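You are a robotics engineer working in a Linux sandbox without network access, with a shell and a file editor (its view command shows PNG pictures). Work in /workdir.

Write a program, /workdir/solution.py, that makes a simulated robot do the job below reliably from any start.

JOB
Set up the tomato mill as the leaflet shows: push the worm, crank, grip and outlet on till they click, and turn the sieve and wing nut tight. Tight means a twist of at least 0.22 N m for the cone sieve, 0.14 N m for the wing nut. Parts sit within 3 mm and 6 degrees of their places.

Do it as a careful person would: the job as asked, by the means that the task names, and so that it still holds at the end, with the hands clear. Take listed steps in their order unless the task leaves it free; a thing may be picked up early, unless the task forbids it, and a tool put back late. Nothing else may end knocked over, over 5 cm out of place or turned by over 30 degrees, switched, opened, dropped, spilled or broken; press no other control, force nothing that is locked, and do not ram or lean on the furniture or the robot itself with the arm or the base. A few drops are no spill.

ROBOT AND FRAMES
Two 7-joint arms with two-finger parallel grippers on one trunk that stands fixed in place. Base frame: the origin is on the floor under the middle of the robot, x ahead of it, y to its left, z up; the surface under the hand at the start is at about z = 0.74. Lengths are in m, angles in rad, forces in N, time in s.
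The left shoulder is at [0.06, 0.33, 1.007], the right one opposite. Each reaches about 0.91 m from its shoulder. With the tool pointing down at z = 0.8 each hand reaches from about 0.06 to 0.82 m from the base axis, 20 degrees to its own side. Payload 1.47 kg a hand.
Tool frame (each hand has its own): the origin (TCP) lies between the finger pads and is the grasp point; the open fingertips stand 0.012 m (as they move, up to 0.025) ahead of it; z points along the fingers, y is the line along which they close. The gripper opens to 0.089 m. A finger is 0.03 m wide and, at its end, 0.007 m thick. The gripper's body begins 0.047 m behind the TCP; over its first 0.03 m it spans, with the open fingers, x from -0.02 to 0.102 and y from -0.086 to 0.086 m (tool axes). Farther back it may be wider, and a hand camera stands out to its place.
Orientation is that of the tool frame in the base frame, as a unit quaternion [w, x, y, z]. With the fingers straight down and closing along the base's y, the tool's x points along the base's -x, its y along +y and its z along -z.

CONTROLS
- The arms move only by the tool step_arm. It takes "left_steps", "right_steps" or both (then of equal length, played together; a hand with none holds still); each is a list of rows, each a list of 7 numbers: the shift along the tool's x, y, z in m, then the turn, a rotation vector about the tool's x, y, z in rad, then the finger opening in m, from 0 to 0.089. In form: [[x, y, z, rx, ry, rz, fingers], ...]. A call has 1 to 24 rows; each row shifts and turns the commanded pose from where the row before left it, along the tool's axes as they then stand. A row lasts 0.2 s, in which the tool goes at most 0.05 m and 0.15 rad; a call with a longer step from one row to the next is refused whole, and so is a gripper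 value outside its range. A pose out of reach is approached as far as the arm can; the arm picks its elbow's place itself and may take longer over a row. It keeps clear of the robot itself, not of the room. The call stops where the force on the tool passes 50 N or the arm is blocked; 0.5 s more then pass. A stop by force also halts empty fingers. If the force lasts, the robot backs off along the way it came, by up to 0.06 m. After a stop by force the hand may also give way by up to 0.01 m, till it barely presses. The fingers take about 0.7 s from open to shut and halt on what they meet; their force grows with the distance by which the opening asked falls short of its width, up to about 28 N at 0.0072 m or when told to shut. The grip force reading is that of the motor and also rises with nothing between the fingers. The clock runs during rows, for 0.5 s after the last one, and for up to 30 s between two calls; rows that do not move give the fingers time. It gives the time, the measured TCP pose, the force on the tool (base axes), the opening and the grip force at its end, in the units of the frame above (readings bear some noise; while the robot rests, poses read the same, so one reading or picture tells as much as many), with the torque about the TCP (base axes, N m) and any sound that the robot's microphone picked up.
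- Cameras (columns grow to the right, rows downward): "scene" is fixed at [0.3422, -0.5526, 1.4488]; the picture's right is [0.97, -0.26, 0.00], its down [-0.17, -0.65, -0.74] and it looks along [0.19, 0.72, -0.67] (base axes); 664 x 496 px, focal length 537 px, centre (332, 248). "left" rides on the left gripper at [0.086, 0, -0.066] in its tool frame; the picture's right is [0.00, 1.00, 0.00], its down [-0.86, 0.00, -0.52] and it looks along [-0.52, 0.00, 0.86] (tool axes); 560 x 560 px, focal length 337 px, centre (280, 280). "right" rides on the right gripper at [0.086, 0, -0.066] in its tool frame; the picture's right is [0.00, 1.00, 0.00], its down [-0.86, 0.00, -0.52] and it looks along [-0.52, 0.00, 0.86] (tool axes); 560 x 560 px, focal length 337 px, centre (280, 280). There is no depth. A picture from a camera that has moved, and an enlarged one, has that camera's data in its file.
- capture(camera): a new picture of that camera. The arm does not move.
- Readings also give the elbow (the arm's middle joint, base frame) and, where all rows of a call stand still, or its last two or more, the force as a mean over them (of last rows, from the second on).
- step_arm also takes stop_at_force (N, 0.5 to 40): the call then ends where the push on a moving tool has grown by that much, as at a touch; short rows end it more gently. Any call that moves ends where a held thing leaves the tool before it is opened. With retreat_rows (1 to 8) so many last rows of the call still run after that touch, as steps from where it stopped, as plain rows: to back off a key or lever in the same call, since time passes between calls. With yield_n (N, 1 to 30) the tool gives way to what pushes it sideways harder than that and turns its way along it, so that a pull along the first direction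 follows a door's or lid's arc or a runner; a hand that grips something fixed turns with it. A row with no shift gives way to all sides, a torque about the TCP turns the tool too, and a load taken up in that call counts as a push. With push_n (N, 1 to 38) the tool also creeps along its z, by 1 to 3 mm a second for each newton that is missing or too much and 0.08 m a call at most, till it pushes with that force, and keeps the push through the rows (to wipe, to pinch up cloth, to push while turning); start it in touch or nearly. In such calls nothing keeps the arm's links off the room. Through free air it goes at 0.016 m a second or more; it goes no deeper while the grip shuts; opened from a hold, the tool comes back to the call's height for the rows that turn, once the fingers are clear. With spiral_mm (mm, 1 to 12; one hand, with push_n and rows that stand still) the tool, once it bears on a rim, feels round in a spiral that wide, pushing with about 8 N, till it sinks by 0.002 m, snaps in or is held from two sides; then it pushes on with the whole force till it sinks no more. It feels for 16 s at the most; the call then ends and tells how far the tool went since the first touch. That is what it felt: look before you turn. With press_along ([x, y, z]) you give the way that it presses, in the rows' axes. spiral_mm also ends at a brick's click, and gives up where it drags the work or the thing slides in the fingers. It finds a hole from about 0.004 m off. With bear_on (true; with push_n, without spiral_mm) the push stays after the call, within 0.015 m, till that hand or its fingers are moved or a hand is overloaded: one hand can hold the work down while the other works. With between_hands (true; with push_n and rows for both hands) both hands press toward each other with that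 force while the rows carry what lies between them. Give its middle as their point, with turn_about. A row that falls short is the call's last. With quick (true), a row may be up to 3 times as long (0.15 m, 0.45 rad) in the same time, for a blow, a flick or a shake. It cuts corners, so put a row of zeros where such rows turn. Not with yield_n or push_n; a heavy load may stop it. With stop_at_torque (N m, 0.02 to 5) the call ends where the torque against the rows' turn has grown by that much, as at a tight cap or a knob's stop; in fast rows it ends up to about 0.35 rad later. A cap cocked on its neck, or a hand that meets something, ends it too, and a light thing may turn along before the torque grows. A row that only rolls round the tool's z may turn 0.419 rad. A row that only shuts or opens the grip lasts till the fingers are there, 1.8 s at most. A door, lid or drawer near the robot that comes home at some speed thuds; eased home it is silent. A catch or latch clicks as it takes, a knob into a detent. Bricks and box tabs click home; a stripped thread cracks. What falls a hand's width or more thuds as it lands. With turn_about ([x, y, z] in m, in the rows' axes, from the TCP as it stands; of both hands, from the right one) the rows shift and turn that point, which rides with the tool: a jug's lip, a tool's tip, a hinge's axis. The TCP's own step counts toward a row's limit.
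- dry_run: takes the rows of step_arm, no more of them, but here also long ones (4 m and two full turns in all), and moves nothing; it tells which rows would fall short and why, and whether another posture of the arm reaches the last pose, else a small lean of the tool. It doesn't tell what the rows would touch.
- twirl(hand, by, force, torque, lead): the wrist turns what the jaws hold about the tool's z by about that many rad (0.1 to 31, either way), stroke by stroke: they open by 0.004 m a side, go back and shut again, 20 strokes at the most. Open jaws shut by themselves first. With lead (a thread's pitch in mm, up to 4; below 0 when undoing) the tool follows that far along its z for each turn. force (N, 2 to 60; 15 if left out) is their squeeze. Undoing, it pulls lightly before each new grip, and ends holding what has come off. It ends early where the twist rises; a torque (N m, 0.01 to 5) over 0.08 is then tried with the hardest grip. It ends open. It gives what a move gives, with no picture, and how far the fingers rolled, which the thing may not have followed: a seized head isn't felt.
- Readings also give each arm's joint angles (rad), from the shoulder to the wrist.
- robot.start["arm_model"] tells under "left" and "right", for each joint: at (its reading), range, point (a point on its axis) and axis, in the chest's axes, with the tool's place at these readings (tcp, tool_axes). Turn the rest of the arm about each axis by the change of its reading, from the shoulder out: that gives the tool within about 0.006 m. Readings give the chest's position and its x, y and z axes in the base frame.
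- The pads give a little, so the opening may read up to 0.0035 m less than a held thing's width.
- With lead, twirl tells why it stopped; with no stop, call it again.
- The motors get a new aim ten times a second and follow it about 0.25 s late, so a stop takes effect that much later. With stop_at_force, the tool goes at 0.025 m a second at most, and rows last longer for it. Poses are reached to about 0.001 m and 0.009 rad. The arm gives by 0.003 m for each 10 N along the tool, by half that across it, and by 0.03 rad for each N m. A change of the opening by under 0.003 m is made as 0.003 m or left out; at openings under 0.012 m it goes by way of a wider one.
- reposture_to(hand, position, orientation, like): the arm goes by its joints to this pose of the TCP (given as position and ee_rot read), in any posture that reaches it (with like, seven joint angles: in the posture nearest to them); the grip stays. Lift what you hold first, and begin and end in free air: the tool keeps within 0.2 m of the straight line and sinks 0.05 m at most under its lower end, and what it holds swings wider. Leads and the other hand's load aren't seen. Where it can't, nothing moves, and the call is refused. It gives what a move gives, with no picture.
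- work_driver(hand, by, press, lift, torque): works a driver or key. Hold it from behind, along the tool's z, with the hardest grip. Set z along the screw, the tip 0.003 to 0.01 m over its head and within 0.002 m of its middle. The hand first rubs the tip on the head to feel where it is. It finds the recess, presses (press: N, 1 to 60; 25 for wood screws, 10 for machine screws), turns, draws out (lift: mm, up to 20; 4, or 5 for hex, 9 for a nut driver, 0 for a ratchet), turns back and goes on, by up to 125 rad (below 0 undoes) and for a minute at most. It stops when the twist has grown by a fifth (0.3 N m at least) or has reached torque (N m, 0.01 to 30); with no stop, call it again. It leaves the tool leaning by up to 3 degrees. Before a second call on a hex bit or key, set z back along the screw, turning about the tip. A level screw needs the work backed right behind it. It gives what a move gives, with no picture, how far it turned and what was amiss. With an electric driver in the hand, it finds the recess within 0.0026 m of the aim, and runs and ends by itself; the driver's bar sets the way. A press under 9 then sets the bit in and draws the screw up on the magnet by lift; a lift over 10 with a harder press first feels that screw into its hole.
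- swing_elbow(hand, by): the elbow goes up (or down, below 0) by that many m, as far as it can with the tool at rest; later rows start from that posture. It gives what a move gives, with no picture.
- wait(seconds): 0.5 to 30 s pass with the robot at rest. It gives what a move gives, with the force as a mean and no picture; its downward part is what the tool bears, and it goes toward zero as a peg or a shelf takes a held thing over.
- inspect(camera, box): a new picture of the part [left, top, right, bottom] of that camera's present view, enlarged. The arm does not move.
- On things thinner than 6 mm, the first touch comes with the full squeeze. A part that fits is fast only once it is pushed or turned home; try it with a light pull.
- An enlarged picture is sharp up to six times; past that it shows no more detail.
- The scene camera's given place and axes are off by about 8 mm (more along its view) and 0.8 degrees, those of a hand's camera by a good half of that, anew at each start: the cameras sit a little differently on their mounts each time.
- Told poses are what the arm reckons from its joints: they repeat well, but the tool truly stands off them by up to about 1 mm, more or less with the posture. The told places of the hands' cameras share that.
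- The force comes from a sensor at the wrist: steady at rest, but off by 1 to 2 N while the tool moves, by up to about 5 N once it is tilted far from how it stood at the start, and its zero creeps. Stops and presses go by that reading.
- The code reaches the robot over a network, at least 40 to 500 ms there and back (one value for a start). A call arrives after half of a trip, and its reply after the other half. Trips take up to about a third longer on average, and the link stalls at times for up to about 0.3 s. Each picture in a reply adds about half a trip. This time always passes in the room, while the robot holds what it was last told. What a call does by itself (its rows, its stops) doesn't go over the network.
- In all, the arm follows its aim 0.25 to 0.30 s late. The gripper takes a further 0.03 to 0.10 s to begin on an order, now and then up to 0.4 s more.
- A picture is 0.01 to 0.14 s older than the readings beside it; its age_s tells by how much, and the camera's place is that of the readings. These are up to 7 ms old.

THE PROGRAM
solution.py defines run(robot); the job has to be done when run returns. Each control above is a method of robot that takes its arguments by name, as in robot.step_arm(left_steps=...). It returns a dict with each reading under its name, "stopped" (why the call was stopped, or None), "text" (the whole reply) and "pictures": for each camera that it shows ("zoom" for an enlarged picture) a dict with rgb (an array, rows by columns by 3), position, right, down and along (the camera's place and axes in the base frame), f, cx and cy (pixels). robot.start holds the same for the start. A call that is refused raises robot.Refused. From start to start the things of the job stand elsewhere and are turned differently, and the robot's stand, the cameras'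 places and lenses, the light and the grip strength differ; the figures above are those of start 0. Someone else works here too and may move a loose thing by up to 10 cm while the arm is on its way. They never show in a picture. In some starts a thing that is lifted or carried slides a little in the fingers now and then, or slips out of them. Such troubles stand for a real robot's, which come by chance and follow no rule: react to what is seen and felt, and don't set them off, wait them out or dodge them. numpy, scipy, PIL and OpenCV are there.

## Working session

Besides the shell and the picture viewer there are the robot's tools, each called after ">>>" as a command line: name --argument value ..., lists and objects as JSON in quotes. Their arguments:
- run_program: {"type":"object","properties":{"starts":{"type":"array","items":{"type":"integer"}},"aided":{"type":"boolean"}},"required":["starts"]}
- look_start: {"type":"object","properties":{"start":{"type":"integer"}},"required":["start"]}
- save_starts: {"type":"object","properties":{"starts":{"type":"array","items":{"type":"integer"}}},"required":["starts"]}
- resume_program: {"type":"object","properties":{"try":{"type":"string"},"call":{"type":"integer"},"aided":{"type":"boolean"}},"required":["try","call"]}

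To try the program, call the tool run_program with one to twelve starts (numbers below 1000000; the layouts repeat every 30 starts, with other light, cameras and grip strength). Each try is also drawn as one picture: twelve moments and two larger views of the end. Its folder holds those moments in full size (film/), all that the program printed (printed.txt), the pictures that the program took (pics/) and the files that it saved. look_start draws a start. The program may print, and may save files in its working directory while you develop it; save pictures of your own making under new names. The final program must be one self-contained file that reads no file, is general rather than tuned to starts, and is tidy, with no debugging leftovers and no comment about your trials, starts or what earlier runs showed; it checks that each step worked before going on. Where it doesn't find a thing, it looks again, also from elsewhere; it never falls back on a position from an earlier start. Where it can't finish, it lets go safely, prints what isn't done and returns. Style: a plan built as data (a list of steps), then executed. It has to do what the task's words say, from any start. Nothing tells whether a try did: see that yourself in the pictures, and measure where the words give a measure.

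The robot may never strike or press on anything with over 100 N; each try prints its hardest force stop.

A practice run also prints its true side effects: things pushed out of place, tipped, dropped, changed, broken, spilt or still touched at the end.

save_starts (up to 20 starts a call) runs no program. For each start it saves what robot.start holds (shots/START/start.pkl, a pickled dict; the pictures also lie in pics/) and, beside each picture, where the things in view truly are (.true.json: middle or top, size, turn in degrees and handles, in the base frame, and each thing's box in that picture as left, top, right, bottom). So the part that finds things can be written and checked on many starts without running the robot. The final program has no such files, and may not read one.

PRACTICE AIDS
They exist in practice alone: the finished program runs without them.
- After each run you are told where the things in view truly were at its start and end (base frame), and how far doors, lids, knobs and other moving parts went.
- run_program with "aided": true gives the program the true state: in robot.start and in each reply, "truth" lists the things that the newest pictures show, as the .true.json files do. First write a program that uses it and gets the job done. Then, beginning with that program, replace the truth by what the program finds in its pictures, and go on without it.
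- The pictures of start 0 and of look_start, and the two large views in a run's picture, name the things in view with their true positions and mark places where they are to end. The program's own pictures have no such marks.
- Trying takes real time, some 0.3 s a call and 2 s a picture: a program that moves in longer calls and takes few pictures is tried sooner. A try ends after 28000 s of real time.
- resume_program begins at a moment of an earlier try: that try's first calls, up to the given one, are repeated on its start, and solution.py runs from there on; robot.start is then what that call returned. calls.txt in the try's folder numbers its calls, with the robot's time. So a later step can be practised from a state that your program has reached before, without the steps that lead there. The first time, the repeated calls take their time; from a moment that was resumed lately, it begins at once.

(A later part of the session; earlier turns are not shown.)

>>> run_program --starts '[43,44,45,46,47,48,49,50,51,52,53,54]'

```text
start 43: the program ran to its end; ended at 1428 s after 693 calls; force stops 0; side effects: none; picture: runs/070_start43/film.png
truly, at the start (base frame, m): brass bush middle [0.363, -0.078, 0.745], turned -103.0 degrees; red hopper middle [0.422, 0.41, 0.778], turned 83.0 degrees; beech pusher middle [0.472, -0.091, 0.796], turned -91.0 degrees; sauce dish middle [0.577, 0.433, 0.758], turned 145.0 degrees; skin cup middle [0.641, 0.182, 0.763], turned -136.0 degrees; white worm middle [0.453, 0.184, 0.766], turned 86.0 degrees; cone sieve middle [0.652, 0.28, 0.794], turned -6.0 degrees; skin outlet middle [0.529, 0.067, 0.759], turned -76.0 degrees; mill crank middle [0.394, 0.009, 0.752], turned -4.0 degrees; wing nut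 middle [0.659, -0.061, 0.753], turned 92.0 degrees; crank grip middle [0.408, -0.09, 0.768], turned -179.0 degrees; oak stave middle [0.495, -0.199, 0.801], turned -180.0 degrees; oak stave middle [0.495, -0.251, 0.801], turned -180.0 degrees; oak stave middle [0.535, -0.199, 0.801], turned -180.0 degrees; oak stave middle [0.535, -0.251, 0.801], turned -180.0 degrees; oak stave middle [0.575, -0.199, 0.801], turned -180.0 degrees
truly, at the end (base frame, m): brass bush middle [0.6, 0.018, 0.87], turned -180.0 degrees; red hopper middle [0.6, 0.069, 0.945], turned 8.0 degrees; beech pusher middle [0.601, 0.069, 0.958], turned 177.0 degrees; sauce dish middle [0.6, 0.172, 0.758], turned 90.0 degrees; skin cup middle [0.601, 0.257, 0.763], turned -135.0 degrees; cone sieve middle [0.6, 0.171, 0.87], turned 180.0 degrees; skin outlet middle [0.6, 0.234, 0.87], turned 0.0 degrees; mill crank middle [0.6, -0.012, 0.825], turned 179.0 degrees; wing nut middle [0.6, -0.02, 0.87], turned -180.0 degrees; crank grip middle [0.599, -0.036, 0.78], turned 180.0 degrees; oak stave middle [0.495, -0.199, 0.801], turned -180.0 degrees; oak stave middle [0.495, -0.251, 0.801], turned -180.0 degrees; oak stave middle [0.535, -0.199, 0.801], turned -180.0 degrees; oak stave middle [0.535, -0.251, 0.801], turned -180.0 degrees; strainer disc middle [0.39, -0.215, 0.752], turned 90.0 degrees; oak spacer middle [0.375, -0.32, 0.755], turned 90.0 degrees

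start 44: the program ran to its end; ended at 1281 s after 718 calls; force stops 0; side effects: none; picture: runs/070_start44/film.png
truly, at the start (base frame, m): brass bush middle [0.716, 0.081, 0.745], turned -150.0 degrees; red hopper middle [0.481, 0.531, 0.778], turned -178.0 degrees; beech pusher middle [0.679, 0.002, 0.796], turned -8.0 degrees; sauce dish middle [0.699, 0.319, 0.758], turned 16.0 degrees; skin cup middle [0.692, 0.497, 0.763], turned -152.0 degrees; white worm middle [0.507, 0.334, 0.766], turned 124.0 degrees; cone sieve middle [0.798, 0.583, 0.794], turned 151.0 degrees; skin outlet middle [0.655, 0.583, 0.759], turned 49.0 degrees; mill crank middle [0.579, 0.163, 0.752], turned 6.0 degrees; wing nut middle [0.538, 0.093, 0.753], turned 60.0 degrees; crank grip middle [0.437, 0.152, 0.768], turned -66.0 degrees; worm rest middle [0.513, 0.325, 0.751], turned -56.0 degrees
truly, at the end (base frame, m): brass bush middle [0.7, 0.118, 0.87], turned 0.0 degrees; red hopper middle [0.7, 0.169, 0.945], turned 165.0 degrees; beech pusher middle [0.699, 0.169, 0.958], turned 51.0 degrees; sauce dish middle [0.7, 0.271, 0.758], turned -90.0 degrees; skin cup middle [0.7, 0.357, 0.763], turned 163.0 degrees; cone sieve middle [0.7, 0.271, 0.87], turned 0.0 degrees; skin outlet middle [0.7, 0.334, 0.87], turned 0.0 degrees; mill crank middle [0.701, 0.088, 0.825], turned 0.0 degrees; wing nut middle [0.7, 0.08, 0.87], turned -180.0 degrees; crank grip middle [0.702, 0.064, 0.78], turned -180.0 degrees; oak spacer middle [0.475, -0.22, 0.755], turned 90.0 degrees; oak stave middle [0.595, -0.151, 0.801], turned -180.0 degrees; oak stave middle [0.595, -0.099, 0.801], turned -180.0 degrees; worm rest middle [0.513, 0.325, 0.751], turned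 -56.0 degrees; strainer disc middle [0.49, -0.115, 0.752], turned 90.0 degrees; oak spacer middle [0.468, -0.3, 0.755], turned 90.0 degrees

start 45: the program ran to its end; ended at 1487 s after 755 calls; force stops 0; side effects: none; picture: runs/070_start45/film.png
truly, at the start (base frame, m): brass bush middle [0.312, 0.014, 0.745], turned 179.0 degrees; red hopper middle [0.396, 0.411, 0.778], turned 0.0 degrees; beech pusher middle [0.41, -0.087, 0.796], turned 154.0 degrees; sauce dish middle [0.575, 0.415, 0.758], turned -68.0 degrees; skin cup middle [0.487, 0.262, 0.763], turned -6.0 degrees; white worm middle [0.336, 0.204, 0.766], turned 120.0 degrees; cone sieve middle [0.416, 0.03, 0.794], turned 55.0 degrees; skin outlet middle [0.355, -0.169, 0.759], turned 159.0 degrees; mill crank middle [0.291, -0.047, 0.752], turned 3.0 degrees; wing nut middle [0.502, -0.187, 0.753], turned -133.0 degrees; crank grip middle [0.456, 0.11, 0.768], turned -69.0 degrees; oak stave middle [0.395, -0.249, 0.801], turned -180.0 degrees; oak stave middle [0.435, -0.249, 0.801], turned -180.0 degrees; oak stave middle [0.475, -0.249, 0.801], turned -180.0 degrees; oak stave middle [0.515, -0.249, 0.801], turned -180.0 degrees; oak stave middle [0.395, -0.301, 0.801], turned -180.0 degrees
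truly, at the end (base frame, m): brass bush middle [0.5, -0.032, 0.87], turned -180.0 degrees; red hopper middle [0.5, 0.019, 0.945], turned -91.0 degrees; beech pusher middle [0.5, 0.019, 0.958], turned 80.0 degrees; sauce dish middle [0.499, 0.122, 0.758], turned -90.0 degrees; skin cup middle [0.5, 0.207, 0.763], turned -21.0 degrees; cone sieve middle [0.5, 0.121, 0.87], turned 0.0 degrees; skin outlet middle [0.5, 0.184, 0.87], turned 0.0 degrees; mill crank middle [0.5, -0.062, 0.825], turned 177.0 degrees; wing nut middle [0.5, -0.07, 0.87], turned 0.0 degrees; crank grip middle [0.5, -0.086, 0.78], turned 0.0 degrees; oak stave middle [0.395, -0.301, 0.801], turned -180.0 degrees; oak stave middle [0.395, -0.249, 0.801], turned -180.0 degrees; oak stave middle [0.435, -0.301, 0.801], turned -180.0 degrees; oak stave middle [0.435, -0.249, 0.801], turned -180.0 degrees; oak stave middle [0.475, -0.301, 0.801], turned -180.0 degrees; oak stave middle [0.475, -0.249, 0.801], turned -180.0 degrees

start 46: the program ran to its end; ended at 946 s after 545 calls; force stops 0; side effects: none; picture: runs/070_start46/film.png
truly, at the start (base frame, m): brass bush middle [0.506, -0.139, 0.745], turned 84.0 degrees; red hopper middle [0.443, 0.387, 0.778], turned -10.0 degrees; beech pusher middle [0.685, 0.299, 0.796], turned 133.0 degrees; sauce dish middle [0.625, 0.418, 0.758], turned -86.0 degrees; skin cup middle [0.663, 0.202, 0.763], turned -105.0 degrees; white worm middle [0.371, 0.137, 0.766], turned 79.0 degrees; cone sieve middle [0.522, 0.243, 0.794], turned -87.0 degrees; skin outlet middle [0.545, 0.153, 0.759], turned 52.0 degrees; mill crank middle [0.384, -0.034, 0.752], turned 0.0 degrees; wing nut middle [0.521, -0.052, 0.753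], turned 81.0 degrees; crank grip middle [0.476, 0.061, 0.768], turned 53.0 degrees; oak stave middle [0.495, -0.249, 0.801], turned -180.0 degrees; oak stave middle [0.535, -0.249, 0.801], turned -180.0 degrees; oak stave middle [0.495, -0.301, 0.801], turned -180.0 degrees; oak stave middle [0.575, -0.249, 0.801], turned -180.0 degrees; oak stave middle [0.535, -0.301, 0.801], turned -180.0 degrees
truly, at the end (base frame, m): brass bush middle [0.6, -0.032, 0.87], turned 0.0 degrees; red hopper middle [0.6, 0.02, 0.945], turned -101.0 degrees; beech pusher middle [0.6, 0.02, 0.958], turned 57.0 degrees; sauce dish middle [0.6, 0.122, 0.758], turned -90.0 degrees; skin cup middle [0.6, 0.206, 0.763], turned -43.0 degrees; cone sieve middle [0.6, 0.121, 0.87], turned -180.0 degrees; skin outlet middle [0.6, 0.184, 0.87], turned -180.0 degrees; mill crank middle [0.6, -0.062, 0.825], turned 2.0 degrees; wing nut middle [0.6, -0.07, 0.87], turned 0.0 degrees; crank grip middle [0.6, -0.086, 0.78], turned 0.0 degrees; oak stave middle [0.495, -0.301, 0.801], turned -180.0 degrees; oak stave middle [0.495, -0.249, 0.801], turned -180.0 degrees; oak stave middle [0.535, -0.301, 0.801], turned -180.0 degrees; oak stave middle [0.535, -0.249, 0.801], turned -180.0 degrees; strainer disc middle [0.39, -0.265, 0.752], turned 90.0 degrees; oak stave middle [0.575, -0.301, 0.801], turned -180.0 degrees

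start 47: the program ran to its end; ended at 1160 s after 628 calls; force stops 0; side effects: none; picture: runs/070_start47/film.png
truly, at the start (base frame, m): brass bush middle [0.511, 0.139, 0.745], turned 178.0 degrees; red hopper middle [0.403, 0.474, 0.778], turned -11.0 degrees; beech pusher middle [0.369, 0.059, 0.796], turned -168.0 degrees; sauce dish middle [0.554, 0.451, 0.758], turned -97.0 degrees; skin cup middle [0.485, 0.329, 0.763], turned -93.0 degrees; white worm middle [0.348, 0.241, 0.766], turned 85.0 degrees; cone sieve middle [0.524, 0.218, 0.794], turned 48.0 degrees; skin outlet middle [0.629, 0.175, 0.759], turned 27.0 degrees; mill crank middle [0.423, -0.099, 0.752], turned 12.0 degrees; wing nut middle [0.551, -0.041, 0.753], turned -168.0 degrees; crank grip middle [0.532, -0.109, 0.768], turned -112.0 degrees; oak stave middle [0.495, -0.199, 0.801], turned -180.0 degrees; oak stave middle [0.535, -0.199, 0.801], turned -180.0 degrees; oak stave middle [0.495, -0.251, 0.801], turned -180.0 degrees; oak stave middle [0.575, -0.199, 0.801], turned -180.0 degrees; oak stave middle [0.535, -0.251, 0.801], turned -180.0 degrees
truly, at the end (base frame, m): brass bush middle [0.6, 0.018, 0.87], turned 0.0 degrees; red hopper middle [0.6, 0.069, 0.945], turned -147.0 degrees; beech pusher middle [0.6, 0.069, 0.958], turned 166.0 degrees; sauce dish middle [0.6, 0.172, 0.758], turned -90.0 degrees; skin cup middle [0.6, 0.257, 0.763], turned 147.0 degrees; cone sieve middle [0.6, 0.171, 0.87], turned 180.0 degrees; skin outlet middle [0.6, 0.234, 0.87], turned 0.0 degrees; mill crank middle [0.6, -0.012, 0.825], turned 178.0 degrees; wing nut middle [0.6, -0.02, 0.87], turned -180.0 degrees; crank grip middle [0.6, -0.036,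 0.78], turned 0.0 degrees; oak stave middle [0.495, -0.251, 0.801], turned -180.0 degrees; oak stave middle [0.495, -0.199, 0.801], turned -180.0 degrees; oak stave middle [0.535, -0.251, 0.801], turned -180.0 degrees; oak stave middle [0.535, -0.199, 0.801], turned -180.0 degrees; oak spacer middle [0.375, -0.32, 0.755], turned 90.0 degrees; oak stave middle [0.575, -0.251, 0.801], turned -180.0 degrees

start 48: the program did not end by itself; ended at 588 s after 304 calls; force stops 0; side effects: tm outlet is still touched; picture: runs/070_start48/film.png
truly, at the start (base frame, m): brass bush middle [0.667, -0.006, 0.745], turned -1.0 degrees; red hopper middle [0.457, 0.524, 0.778], turned 11.0 degrees; beech pusher middle [0.594, -0.054, 0.796], turned 61.0 degrees; sauce dish middle [0.69, 0.395, 0.758], turned -118.0 degrees; skin cup middle [0.515, 0.392, 0.763], turned 40.0 degrees; white worm middle [0.404, 0.268, 0.766], turned 82.0 degrees; cone sieve middle [0.623, 0.269, 0.794], turned 59.0 degrees; skin outlet middle [0.53, 0.252, 0.759], turned 177.0 degrees; mill crank middle [0.444, -0.01, 0.752], turned 28.0 degrees; wing nut middle [0.55, 0.181, 0.753], turned 152.0 degrees; crank grip middle [0.557, 0.088, 0.768], turned 52.0 degrees; worm rest middle [0.403, 0.258, 0.751], turned -98.0 degrees
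truly, at the end (base frame, m): brass bush middle [0.65, 0.068, 0.87], turned 180.0 degrees; red hopper middle [0.457, 0.524, 0.778], turned 11.0 degrees; beech pusher middle [0.741, 0.519, 0.796], turned 122.0 degrees; sauce dish middle [0.69, 0.395, 0.758], turned -118.0 degrees; skin cup middle [0.515, 0.392, 0.763], turned 40.0 degrees; white worm middle [0.65, 0.144, 0.87], turned -180.0 degrees; cone sieve middle [0.46, 0.119, 0.794], turned 119.0 degrees; skin outlet middle [0.53, 0.252, 0.799], turned 178.0 degrees; mill crank middle [0.65, 0.038, 0.825], turned 178.0 degrees; wing nut middle [0.499, 0.162, 0.753], turned 135.0 degrees; crank grip middle [0.557, 0.088, 0.768], turned 52.0 degrees; worm rest middle [0.402, 0.258, 0.751], turned -98.0 degrees; tomato mill leaflet middle [0.9, 0.178, 0.873], turned -96.0 degrees; oak stave middle [0.545, -0.201, 0.801], turned -180.0 degrees; oak stave middle [0.545, -0.149, 0.801], turned -180.0 degrees; oak spacer middle [0.425, -0.27, 0.755], turned 90.0 degrees

start 49: the program ran to its end; ended at 1589 s after 798 calls; force stops 2, the hardest at 74 N; side effects: none; picture: runs/070_start49/film.png
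truly, at the start (base frame, m): brass bush middle [0.283, -0.129, 0.745], turned -124.0 degrees; red hopper middle [0.262, 0.483, 0.778], turned 126.0 degrees; beech pusher middle [0.432, 0.103, 0.796], turned 122.0 degrees; sauce dish middle [0.403, 0.236, 0.758], turned 54.0 degrees; skin cup middle [0.546, 0.197, 0.763], turned 69.0 degrees; white worm middle [0.262, 0.195, 0.766], turned 89.0 degrees; cone sieve middle [0.562, 0.297, 0.794], turned 145.0 degrees; skin outlet middle [0.394, 0.416, 0.759], turned 171.0 degrees; mill crank middle [0.346, -0.03, 0.752], turned 33.0 degrees; wing nut middle [0.4, -0.116, 0.753], turned 171.0 degrees; crank grip middle [0.333, 0.111, 0.768], turned -3.0 degrees; oak stave middle [0.395, -0.199, 0.801], turned -180.0 degrees; oak stave middle [0.435, -0.199, 0.801], turned -180.0 degrees; oak stave middle [0.475, -0.199, 0.801], turned -180.0 degrees; oak stave middle [0.395, -0.251, 0.801], turned -180.0 degrees; oak stave middle [0.515, -0.199, 0.801], turned -180.0 degrees
truly, at the end (base frame, m): brass bush middle [0.5, 0.018, 0.87], turned 180.0 degrees; red hopper middle [0.5, 0.069, 0.945], turned -8.0 degrees; beech pusher middle [0.501, 0.068, 0.958], turned 93.0 degrees; sauce dish middle [0.501, 0.173, 0.758], turned -90.0 degrees; skin cup middle [0.5, 0.256, 0.763], turned -157.0 degrees; cone sieve middle [0.5, 0.171, 0.87], turned 0.0 degrees; skin outlet middle [0.5, 0.234, 0.87], turned -180.0 degrees; mill crank middle [0.5, -0.012, 0.825], turned 148.0 degrees; wing nut middle [0.5, -0.02, 0.87], turned -180.0 degrees; crank grip middle [0.5, -0.036, 0.78], turned 180.0 degrees; oak stave middle [0.395, -0.251, 0.801], turned -180.0 degrees; oak stave middle [0.395, -0.199, 0.801], turned -180.0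 degrees; oak stave middle [0.435, -0.251, 0.801], turned -180.0 degrees; oak stave middle [0.435, -0.199, 0.801], turned -180.0 degrees; oak stave middle [0.475, -0.251, 0.801], turned -180.0 degrees; oak stave middle [0.475, -0.199, 0.801], turned -180.0 degrees

start 50: the program ran to its end; ended at 1429 s after 659 calls; force stops 0; side effects: none; picture: runs/070_start50/film.png
truly, at the start (base frame, m): brass bush middle [0.455, -0.095, 0.745], turned -94.0 degrees; red hopper middle [0.361, 0.514, 0.778], turned 92.0 degrees; beech pusher middle [0.613, 0.022, 0.796], turned 63.0 degrees; sauce dish middle [0.639, 0.513, 0.758], turned -71.0 degrees; skin cup middle [0.544, 0.368, 0.763], turned -14.0 degrees; white worm middle [0.364, 0.301, 0.766], turned 78.0 degrees; cone sieve middle [0.591, 0.236, 0.794], turned 127.0 degrees; skin outlet middle [0.46, 0.237, 0.759], turned -17.0 degrees; mill crank middle [0.349, -0.009, 0.752], turned -26.0 degrees; wing nut middle [0.435, 0.138, 0.753], turned 95.0 degrees; crank grip middle [0.445, 0.052, 0.768], turned 108.0 degrees; worm rest middle [0.362, 0.29, 0.751], turned -102.0 degrees; oak stave middle [0.445, -0.149, 0.801], turned -180.0 degrees; oak stave middle [0.485, -0.149, 0.801], turned -180.0 degrees; oak stave middle [0.445, -0.201, 0.801], turned -180.0 degrees; oak stave middle [0.525, -0.149, 0.801], turned -180.0 degrees
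truly, at the end (base frame, m): brass bush middle [0.55, 0.068, 0.87], turned 0.0 degrees; red hopper middle [0.55, 0.119, 0.945], turned -11.0 degrees; beech pusher middle [0.551, 0.118, 0.958], turned 48.0 degrees; sauce dish middle [0.55, 0.222, 0.758], turned -90.0 degrees; skin cup middle [0.55, 0.307, 0.763], turned -45.0 degrees; cone sieve middle [0.55, 0.221, 0.87], turned -180.0 degrees; skin outlet middle [0.55, 0.284, 0.87], turned 0.0 degrees; mill crank middle [0.55, 0.038, 0.825], turned 2.0 degrees; wing nut middle [0.55, 0.03, 0.87], turned 0.0 degrees; crank grip middle [0.55, 0.014, 0.78], turned 0.0 degrees; oak stave middle [0.445, -0.149, 0.801], turned -180.0 degrees; oak stave middle [0.485, -0.201, 0.801], turned -180.0 degrees; oak stave middle [0.485, -0.149, 0.801], turned -180.0 degrees; oak stave middle [0.525, -0.201, 0.801], turned -180.0 degrees; oak stave middle [0.525, -0.149, 0.801], turned -180.0 degrees; oak spacer middle [0.325, -0.27, 0.755], turned 90.0 degrees

start 51: the program ran to its end; ended at 1323 s after 720 calls; force stops 0; side effects: none; picture: runs/070_start51/film.png
truly, at the start (base frame, m): brass bush middle [0.398, 0.037, 0.745], turned 41.0 degrees; red hopper middle [0.453, 0.575, 0.778], turned 97.0 degrees; beech pusher middle [0.607, 0.122, 0.796], turned 170.0 degrees; sauce dish middle [0.656, 0.587, 0.758], turned 55.0 degrees; skin cup middle [0.691, 0.331, 0.763], turned 34.0 degrees; white worm middle [0.429, 0.346, 0.766], turned 89.0 degrees; cone sieve middle [0.534, 0.428, 0.794], turned -97.0 degrees; skin outlet middle [0.654, 0.433, 0.759], turned -113.0 degrees; mill crank middle [0.437, 0.106, 0.752], turned -4.0 degrees; wing nut middle [0.475, 0.041, 0.753],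 turned -158.0 degrees; crank grip middle [0.584, 0.35, 0.768], turned -127.0 degrees; worm rest middle [0.429, 0.335, 0.751], turned -91.0 degrees; oak stave middle [0.545, -0.049, 0.801], turned -180.0 degrees; oak stave middle [0.545, -0.101, 0.801], turned -180.0 degrees; strainer disc middle [0.44, -0.065, 0.752], turned 90.0 degrees; oak spacer middle [0.425, -0.17, 0.755], turned 90.0 degrees
truly, at the end (base frame, m): brass bush middle [0.65, 0.168, 0.87], turned 0.0 degrees; red hopper middle [0.65, 0.22, 0.945], turned 63.0 degrees; beech pusher middle [0.651, 0.219, 0.958], turned -161.0 degrees; sauce dish middle [0.65, 0.322, 0.758], turned 91.0 degrees; skin cup middle [0.65, 0.406, 0.763], turned 3.0 degrees; cone sieve middle [0.65, 0.321, 0.87], turned 0.0 degrees; skin outlet middle [0.65, 0.384, 0.87], turned 0.0 degrees; mill crank middle [0.65, 0.138, 0.825], turned 9.0 degrees; wing nut middle [0.65, 0.13, 0.87], turned 0.0 degrees; crank grip middle [0.65, 0.114, 0.78], turned -180.0 degrees; oak stave middle [0.545, -0.101, 0.801], turned -180.0 degrees; oak stave middle [0.545, -0.049, 0.801], turned -180.0 degrees; oak spacer middle [0.425, -0.17, 0.755], turned 90.0 degrees; oak stave middle [0.585, -0.101, 0.801], turned -180.0 degrees; oak stave middle [0.585, -0.049, 0.801], turned -180.0 degrees; strainer disc middle [0.44, -0.065, 0.752], turned 90.0 degrees

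start 52: the program ran to its end; ended at 1399 s after 634 calls; force stops 0; side effects: none; picture: runs/070_start52/film.png
truly, at the start (base frame, m): brass bush middle [0.538, 0.147, 0.745], turned -62.0 degrees; red hopper middle [0.47, 0.55, 0.778], turned 3.0 degrees; beech pusher middle [0.511, 0.206, 0.796], turned 171.0 degrees; sauce dish middle [0.614, 0.509, 0.758], turned -93.0 degrees; skin cup middle [0.656, 0.355, 0.763], turned 115.0 degrees; white worm middle [0.363, 0.288, 0.766], turned 89.0 degrees; cone sieve middle [0.486, 0.431, 0.794], turned -18.0 degrees; skin outlet middle [0.497, 0.274, 0.759], turned 133.0 degrees; mill crank middle [0.467, 0.043, 0.752], turned 1.0 degrees; wing nut middle [0.567, 0.039, 0.753], turned -61.0 degrees; crank grip middle [0.687, 0.19, 0.768], turned 134.0 degrees; oak stave middle [0.495, -0.099, 0.801], turned -180.0 degrees; oak stave middle [0.535, -0.099, 0.801], turned -180.0 degrees; oak stave middle [0.575, -0.099, 0.801], turned -180.0 degrees; oak stave middle [0.495, -0.151, 0.801], turned -180.0 degrees; oak stave middle [0.535, -0.151, 0.801], turned -180.0 degrees
truly, at the end (base frame, m): brass bush middle [0.6, 0.118, 0.87], turned -180.0 degrees; red hopper middle [0.599, 0.169, 0.945], turned -27.0 degrees; beech pusher middle [0.599, 0.169, 0.958], turned -159.0 degrees; sauce dish middle [0.599, 0.271, 0.758], turned -90.0 degrees; skin cup middle [0.599, 0.357, 0.763], turned 145.0 degrees; cone sieve middle [0.6, 0.271, 0.87], turned -180.0 degrees; skin outlet middle [0.6, 0.334, 0.87], turned 0.0 degrees; mill crank middle [0.6, 0.088, 0.825], turned 2.0 degrees; wing nut middle [0.6, 0.08, 0.87], turned -180.0 degrees; crank grip middle [0.6, 0.064, 0.78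], turned -180.0 degrees; oak stave middle [0.495, -0.151, 0.801], turned -180.0 degrees; oak stave middle [0.495, -0.099, 0.801], turned -180.0 degrees; oak stave middle [0.535, -0.151, 0.801], turned -180.0 degrees; oak stave middle [0.535, -0.099, 0.801], turned -180.0 degrees; oak spacer middle [0.375, -0.22, 0.755], turned 90.0 degrees; oak stave middle [0.575, -0.151, 0.801], turned -180.0 degrees

start 53: the program ran to its end; ended at 1299 s after 622 calls; force stops 0; side effects: none; picture: runs/070_start53/film.png
truly, at the start (base frame, m): brass bush middle [0.51, -0.193, 0.745], turned -155.0 degrees; red hopper middle [0.368, 0.379, 0.778], turned -28.0 degrees; beech pusher middle [0.454, -0.009, 0.796], turned 19.0 degrees; sauce dish middle [0.568, 0.414, 0.758], turned -71.0 degrees; skin cup middle [0.529, 0.297, 0.763], turned 103.0 degrees; white worm middle [0.368, 0.136, 0.766], turned 93.0 degrees; cone sieve middle [0.453, 0.194, 0.794], turned 114.0 degrees; skin outlet middle [0.589, 0.213, 0.759], turned 15.0 degrees; mill crank middle [0.347, -0.049, 0.752], turned 28.0 degrees; wing nut middle [0.538, 0.111, 0.753], turned -118.0 degrees; crank grip middle [0.443, -0.101, 0.768], turned -98.0 degrees; worm rest middle [0.369, 0.125, 0.751], turned -87.0 degrees; oak stave middle [0.445, -0.249, 0.801], turned -180.0 degrees; oak stave middle [0.485, -0.249, 0.801], turned -180.0 degrees; oak stave middle [0.445, -0.301, 0.801], turned -180.0 degrees; oak stave middle [0.525, -0.249, 0.801], turned -180.0 degrees
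truly, at the end (base frame, m): brass bush middle [0.55, -0.032, 0.87], turned -180.0 degrees; red hopper middle [0.55, 0.018, 0.945], turned -147.0 degrees; beech pusher middle [0.55, 0.018, 0.958], turned 2.0 degrees; sauce dish middle [0.55, 0.121, 0.758], turned -90.0 degrees; skin cup middle [0.55, 0.207, 0.763], turned 83.0 degrees; cone sieve middle [0.55, 0.121, 0.87], turned 0.0 degrees; skin outlet middle [0.55, 0.184, 0.87], turned -180.0 degrees; mill crank middle [0.55, -0.062, 0.825], turned 169.0 degrees; wing nut middle [0.55, -0.07, 0.87], turned 0.0 degrees; crank grip middle [0.55, -0.086, 0.78], turned -180.0 degrees; oak stave middle [0.445, -0.301, 0.801], turned -180.0 degrees; oak stave middle [0.445, -0.249, 0.801], turned -180.0 degrees; oak stave middle [0.485, -0.301, 0.801], turned -180.0 degrees; oak stave middle [0.485, -0.249, 0.801], turned -180.0 degrees; oak stave middle [0.525, -0.301, 0.801], turned -180.0 degrees; oak spacer middle [0.325, -0.37, 0.755], turned 90.0 degrees

start 54: the program ran to its end; ended at 1410 s after 748 calls; force stops 0; side effects: none; picture: runs/070_start54/film.png
truly, at the start (base frame, m): brass bush middle [0.429, 0.081, 0.745], turned -36.0 degrees; red hopper middle [0.487, 0.629, 0.778], turned 84.0 degrees; beech pusher middle [0.65, 0.38, 0.796], turned 94.0 degrees; sauce dish middle [0.684, 0.673, 0.758], turned 104.0 degrees; skin cup middle [0.813, 0.577, 0.763], turned 159.0 degrees; white worm middle [0.452, 0.391, 0.766], turned 93.0 degrees; cone sieve middle [0.685, 0.471, 0.794], turned 64.0 degrees; skin outlet middle [0.588, 0.37, 0.759], turned -78.0 degrees; mill crank middle [0.516, 0.22, 0.752], turned -2.0 degrees; wing nut middle [0.584, 0.295, 0.753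], turned -49.0 degrees; crank grip middle [0.553, 0.106, 0.768], turned 170.0 degrees; worm rest middle [0.453, 0.381, 0.751], turned -87.0 degrees
truly, at the end (base frame, m): brass bush middle [0.7, 0.218, 0.87], turned 0.0 degrees; red hopper middle [0.7, 0.269, 0.945], turned 68.0 degrees; beech pusher middle [0.701, 0.269, 0.958], turned 48.0 degrees; sauce dish middle [0.7, 0.372, 0.758], turned 90.0 degrees; skin cup middle [0.701, 0.456, 0.763], turned 100.0 degrees; cone sieve middle [0.7, 0.37, 0.87], turned 0.0 degrees; skin outlet middle [0.7, 0.434, 0.87], turned 0.0 degrees; mill crank middle [0.7, 0.188, 0.825], turned 1.0 degrees; wing nut middle [0.7, 0.18, 0.87], turned 0.0 degrees; crank grip middle [0.701, 0.164, 0.78], turned 180.0 degrees; strainer disc middle [0.49, -0.015, 0.752], turned 90.0 degrees; oak spacer middle [0.475, -0.12, 0.755], turned 90.0 degrees; oak stave middle [0.595, 0.001, 0.801], turned -180.0 degrees; oak stave middle [0.595, -0.051, 0.801], turned -180.0 degrees
```

```bash
cd /workdir; ls; ls runs | tail -20; ls runs/070_start48; tail -30 runs/070_start48/printed.txt; tail -30 runs/070_start48/log.txt | cut -c1-250
```

```text
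__pycache__
armv.py
ba.py
c1.py
c2.py
c3.py
cal.pkl
d1.py
d2.py
d3.py
dev.py
devtail.py
df.py
dims.py
dv.py
e1.py
e2.py
e3.py
e4.py
ed.py
full.py
kin.py
lf.py
lg
lib0.py
mills.pkl
mk.sh
mont.py
o1.txt
o2.txt
off.py
ortho.py
ov
ov2
p1.py
p2.py
p3.py
p4.py
p5.py
pics
prof.py
ref0.pkl
runs
sh
shots
solution.py
src
src_057
src_063
src_067
src_bak1
start0
surv.pkl
t1.py
t10.py
t11.py
t12.py
t13.py
t14.py
t15.py
t16.py
t2.py
t20.py
t21.py
t22.py
t3.py
t30.py
t31.py
t32.py
t33.py
t34.py
t35.py
t36.py
t37.py
t38.py
t39.py
t4.py
t40.py
t41.py
t42.py
t5.py
t6.py
t7.py
t8.py
t9.py
v
x0.py
x1.py
069_start35
069_start36
069_start37
069_start38
069_start39
069_start40
069_start41
069_start42
070_start43
070_start44
070_start45
070_start46
070_start47
070_start48
070_start49
070_start50
070_start51
070_start52
070_start53
070_start54
030_look_hopper.jpg
031_look_outlet.jpg
032_look_cup.jpg
033_look_pusher.jpg
034_look_grip.jpg
035_look_bush.jpg
036_look_sieve.jpg
037_look_dish.jpg
038_look_worm.jpg
039_look_crank.jpg
040_look_wingnut.jpg
046_look_worm.jpg
049_look_worm.jpg
050_look_crank.jpg
051_look_wingnut.jpg
056_load_worm.jpg
057_load_worm.jpg
063_look_worm.jpg
068_look_sieve.jpg
071_look_sieve.jpg
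072_look_crank.jpg
073_look_wingnut.jpg
074_look_worm.jpg
081_load_sieve.jpg
087_load_sieve.jpg
093_look_sieve.jpg
097_look_worm.jpg
100_look_crank.jpg
101_look_wingnut.jpg
102_look_worm.jpg
107_load_worm.jpg
111_load_worm.jpg
123_on_worm.jpg
130_load_worm.jpg
142_on_worm.jpg
147_look_pusher.jpg
150_look_crank.jpg
151_look_wingnut.jpg
156_load_pusher.jpg
161_load_pusher.jpg
164_load_pusher.jpg
171_look_pusher.jpg
177_look_bush.jpg
180_look_cup.jpg
181_look_crank.jpg
186_load_bush.jpg
195_load_bush.jpg
203_on_bush.jpg
204_on_bush.jpg
210_look_crank.jpg
216_load_crank.jpg
219_load_crank.jpg
231_on_crank.jpg
237_on_crank.jpg
253_on_crank.jpg
256_on_crank.jpg
271_on_crank.jpg
274_on_crank.jpg
289_on_crank.jpg
295_look_outlet.jpg
298_look_wingnut.jpg
303_load_outlet.jpg
calls.txt
film
film.png
log.txt
meta.pkl
pics
printed.txt
solution.py
state_142.pkl
state_204.pkl
state_289.pkl
state_40.pkl
state_63.pkl
    286 t=554.6 step_arm r  p=[  -7.61 -122.76   16.91] F=[0.4 0.1 0. ] M=[-0.03  0.05  0.01] g=11.2/0.0   right joints allow a turn about the tool's z of: [1.571, -5.585]
[286] > check (crank)
    287 t=555.8 reposture_to r  p=[ -32.75 -127.13   60.5 ] F=[ 0.4  0.5 -0.1] M=[-0.07  0.05 -0.01] g=11.2/0.1 dq 0.03 like=[ 0.44  0.36  0.09  1.83 -0.02  0.55  1.95] q=[ 0.46  0.36  0.06  1.83 -0.    0.55  1.93]  
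    288 t=557.0 wait r {'seconds': 0.5} p=[ -32.75 -126.83   60.5 ] F=[0.4 0.6 0.1] M=[-0.09  0.07 -0.02] g=11.2/0.1   
[289] on mill crank 0.58 200 [ 0.23 -0.44 -0.19] tilt 0.7 roll -0.1 middle [ -0.69 -81.5  -45.01]
[289] SNAPSHOT crank done real 986s cpu 159s
[289] ===== turn the wing nut tight
[289] > put_on (wing nut)
[289] < boxed_in (wing nut) () cpu 4.0
[289] < handling (wing nut . . ()) (Way(2.65 right w20 tilt40 at [-100.   62. -130.] z [ 0.57 -0.3  -0.77]) Way(0.93 right w20 tilt40 at [ -0. -80.   0.] z [ 0.45  0.77 -0.45])) cpu 0.7
[289] < handling (wing nut . . (hopper outlet cup grip dish sieve pusher)) (Way(0.91 right w20 tilt40 at [-100.   62. -130.] z [ 0.57 -0.3  -0.77]) Way(0.93 right w20 tilt40 at [ -0. -80.   0.] z [ 0.45  0.77 -0.45])) cpu 0.4
[289] > set_aside (outlet (.))
[289] < handling (outlet . . () (. . . . . . . . . . . . . . . . . . . . . .  (Way(0.04 left w42 tilt0 at [-121.  132. -130.] z [-0. -0. -1.]) Way(0.20 left w42 tilt0 at [-210. -140. -130.] z [ 0.  0. -1.])) cpu 4.3
[289] > pick (outlet Way(0.04 left w42 tilt0 at [-121.  132. -130.] z [-0. -0. -1.]))
    290 t=573.3 reposture_to r  p=[-276.58 -328.23  275.51] F=[ 0.4  0.  -0.2] M=[0.01 0.03 0.04] g=11.2/0.0 dq 0.01 like=[ 0.8  -0.74 -0.7   2.26  0.46  1.36 -2.56] q=[ 0.81 -0.74 -0.71  2.26  0.45  1.36 -2.56]  
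    291 t=574.4 wait r {'seconds': 0.5} p=[-276.28 -328.13  275.61] F=[ 0.4  0.1 -0.3] M=[0.02 0.04 0.04] g=11.2/0.0   
    292 t=576.3 reposture_to l  p=[-119.68  130.66  -29.57] F=[-0.1 -0.1 -0.1] M=[ 0.01 -0.02  0.01] g=20.5/0.0 dq 0.03 like=[-0.04  0.21  0.21  2.19 -0.06  0.76  2.04] q=[-0.01  0.2   0.18  2.19 -0.05  0.76  2.04]  
    293 t=577.4 wait l {'seconds': 0.5} p=[-120.08  131.76  -29.27] F=[ 0.  -0.3  0.1] M=[0.05 0.02 0.  ] g=20.5/0.0   
    294 t=578.7 step_arm l  p=[-120.08  131.76  -29.17] F=[ 0.  -0.2  0.2] M=[0.03 0.01 0.  ] g=57.7/0.1   left joints allow a turn about the tool's z of: [5.76, -1.047]
[295] close_look left outlet 0.88 [531.06 252.   758.86] moved [1.14 0.  ]
[296] < glance (left) False cpu 0.2
[298] close_look right wing nut 0.65 [550.54 182.01 752.1 ] moved [0.91 0.25]
[298] < glance (right) False cpu 0.4
    299 t=581.2 step_arm l  p=[-119.55  132.58  -41.04] F=[ 0.2 -0.1  0.3] M=[0.01 0.02 0.01] g=57.7/0.0   left joints allow a turn about the tool's z of: [5.76, -1.047]
    300 t=583.8 step_arm l {'stop_at_force': 5} p=[-119.92  132.92  -88.94] F=[-0.1  0.   0. ] M=[ 0.01 -0.02  0.01] g=57.7/0.1   left joints allow a turn about the tool's z of: [5.76, -1.745]
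    301 t=585.6 step_arm l  p=[-120.12  133.02  -88.94] F=[0.  0.1 0.2] M=[-0.01  0.01  0.01] g=40.3/27.7   left joints allow a turn about the tool's z of: [5.76, -1.745]
    302 t=588.0 step_arm l {'stop_at_force': 8} p=[-119.64  133.07  -48.84] F=[ 0.1  0.  -0.1] M=[0.   0.01 0.01] g=40.3/28.2   left joints allow a turn about the tool's z of: [5.76, -1.047]
[303] load outlet 0.88239238450759 change in tool [-0.41  0.02 -0.5   0.28 -0.1  -0.02] middle [-119.71  132.73  -70.28]
[303] > put_down (left .)
[303] > line_up (left .)
```

```bash
cd /workdir; ./ov2 070 2>&1 | cut -c1-220 | head -120; wc -l src/*.py
```

```text
## 070_start43
[690] cup 1974/288;
## 070_start44
push the outlet on till it clicks: the outlet would not go on as it sat in the fingers
[716] cup 1831/255;
## 070_start45
[340] REFUSED reposture_to was refused: it found no way there; nothing moved
[340] REFUSED reposture_to was refused: it found no way there; nothing moved
[341] REFUSED reposture_to was refused: it found no way there; nothing moved
[748] cup 1992/289;
## 070_start46
[111] REFUSED reposture_to was refused: it found no way there; nothing moved
[112] REFUSED reposture_to was refused: it found no way there; nothing moved
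[511] REFUSED reposture_to was refused: it found no way there; nothing moved
[512] REFUSED reposture_to was refused: it found no way there; nothing moved
[513] REFUSED reposture_to was refused: it found no way there; nothing moved
[536] cup 1516/209;
## 070_start47
set the hopper in the throat: the fingers did not close on the hopper
set the hopper in the throat: a part has been moved
[625] cup 1779/236;
## 070_start48
push the worm in till it clicks: the worm would not go on as it sat in the fingers
[ 82] REFUSED reposture_to was refused: it found no way there; nothing moved
[289] crank 986/159;
## 070_start49
push the worm in till it clicks: the left fingers did not get where they should close
push the worm in till it clicks: the left fingers did not get where they should close
push the worm in till it clicks: a part has been moved
[222] REFUSED reposture_to was refused: it found no way there; nothing moved
turn the wing nut tight: the wing nut is 5.2 mm and 1 degrees off its place
turn the wing nut tight: the wing nut is 5.1 mm and 1 degrees off its place
[333] REFUSED reposture_to was refused: it found no way there; nothing moved
[334] REFUSED reposture_to was refused: it found no way there; nothing moved
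[335] REFUSED reposture_to was refused: it found no way there; nothing moved
turn the wing nut tight: the wing nut is 5.2 mm and 1 degrees off its place
turn the wing nut tight: the wing nut is 5.3 mm and 1 degrees off its place
turn the wing nut tight: the wing nut is 5.2 mm and 1 degrees off its place
turn the wing nut tight: the wing nut is 5.1 mm and 1 degrees off its place
[792] cup 2263/390;
## 070_start50
[657] cup 1943/272;
## 070_start51
push the outlet on till it clicks: the outlet would not go on as it sat in the fingers
push the outlet on till it clicks: the outlet would not go on as it sat in the fingers
[717] cup 1965/261;
## 070_start52
set the dish under the sieve: the left arm finds no free way
[630] cup 2029/326;
## 070_start53
set the dish under the sieve: the left arm finds no free way
set the dish under the sieve: the left arm finds no free way
[616] cup 1896/273;
## 070_start54
[ 58] REFUSED reposture_to was refused: it found no way there; nothing moved
[ 59] REFUSED reposture_to was refused: it found no way there; nothing moved
[573] REFUSED reposture_to was refused: it found no way there; nothing moved
set the dish under the sieve: the left arm does not come into the posture that it needs
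[743] cup 2029/237;
    15 src/00_head.py
    73 src/10_frames.py
   121 src/20_shapes.py
   129 src/25_parts.py
    32 src/27_hand.py
   146 src/30_fit.py
   180 src/32_find.py
    55 src/40_chain.py
   111 src/42_body.py
   148 src/44_room.py
   129 src/46_grasps.py
   152 src/50_rig.py
   115 src/55_bench.py
   136 src/60_look.py
   427 src/70_carry.py
   285 src/80_fit.py
    47 src/85_plan.py
     6 src/90_run.py
  2307 total
```

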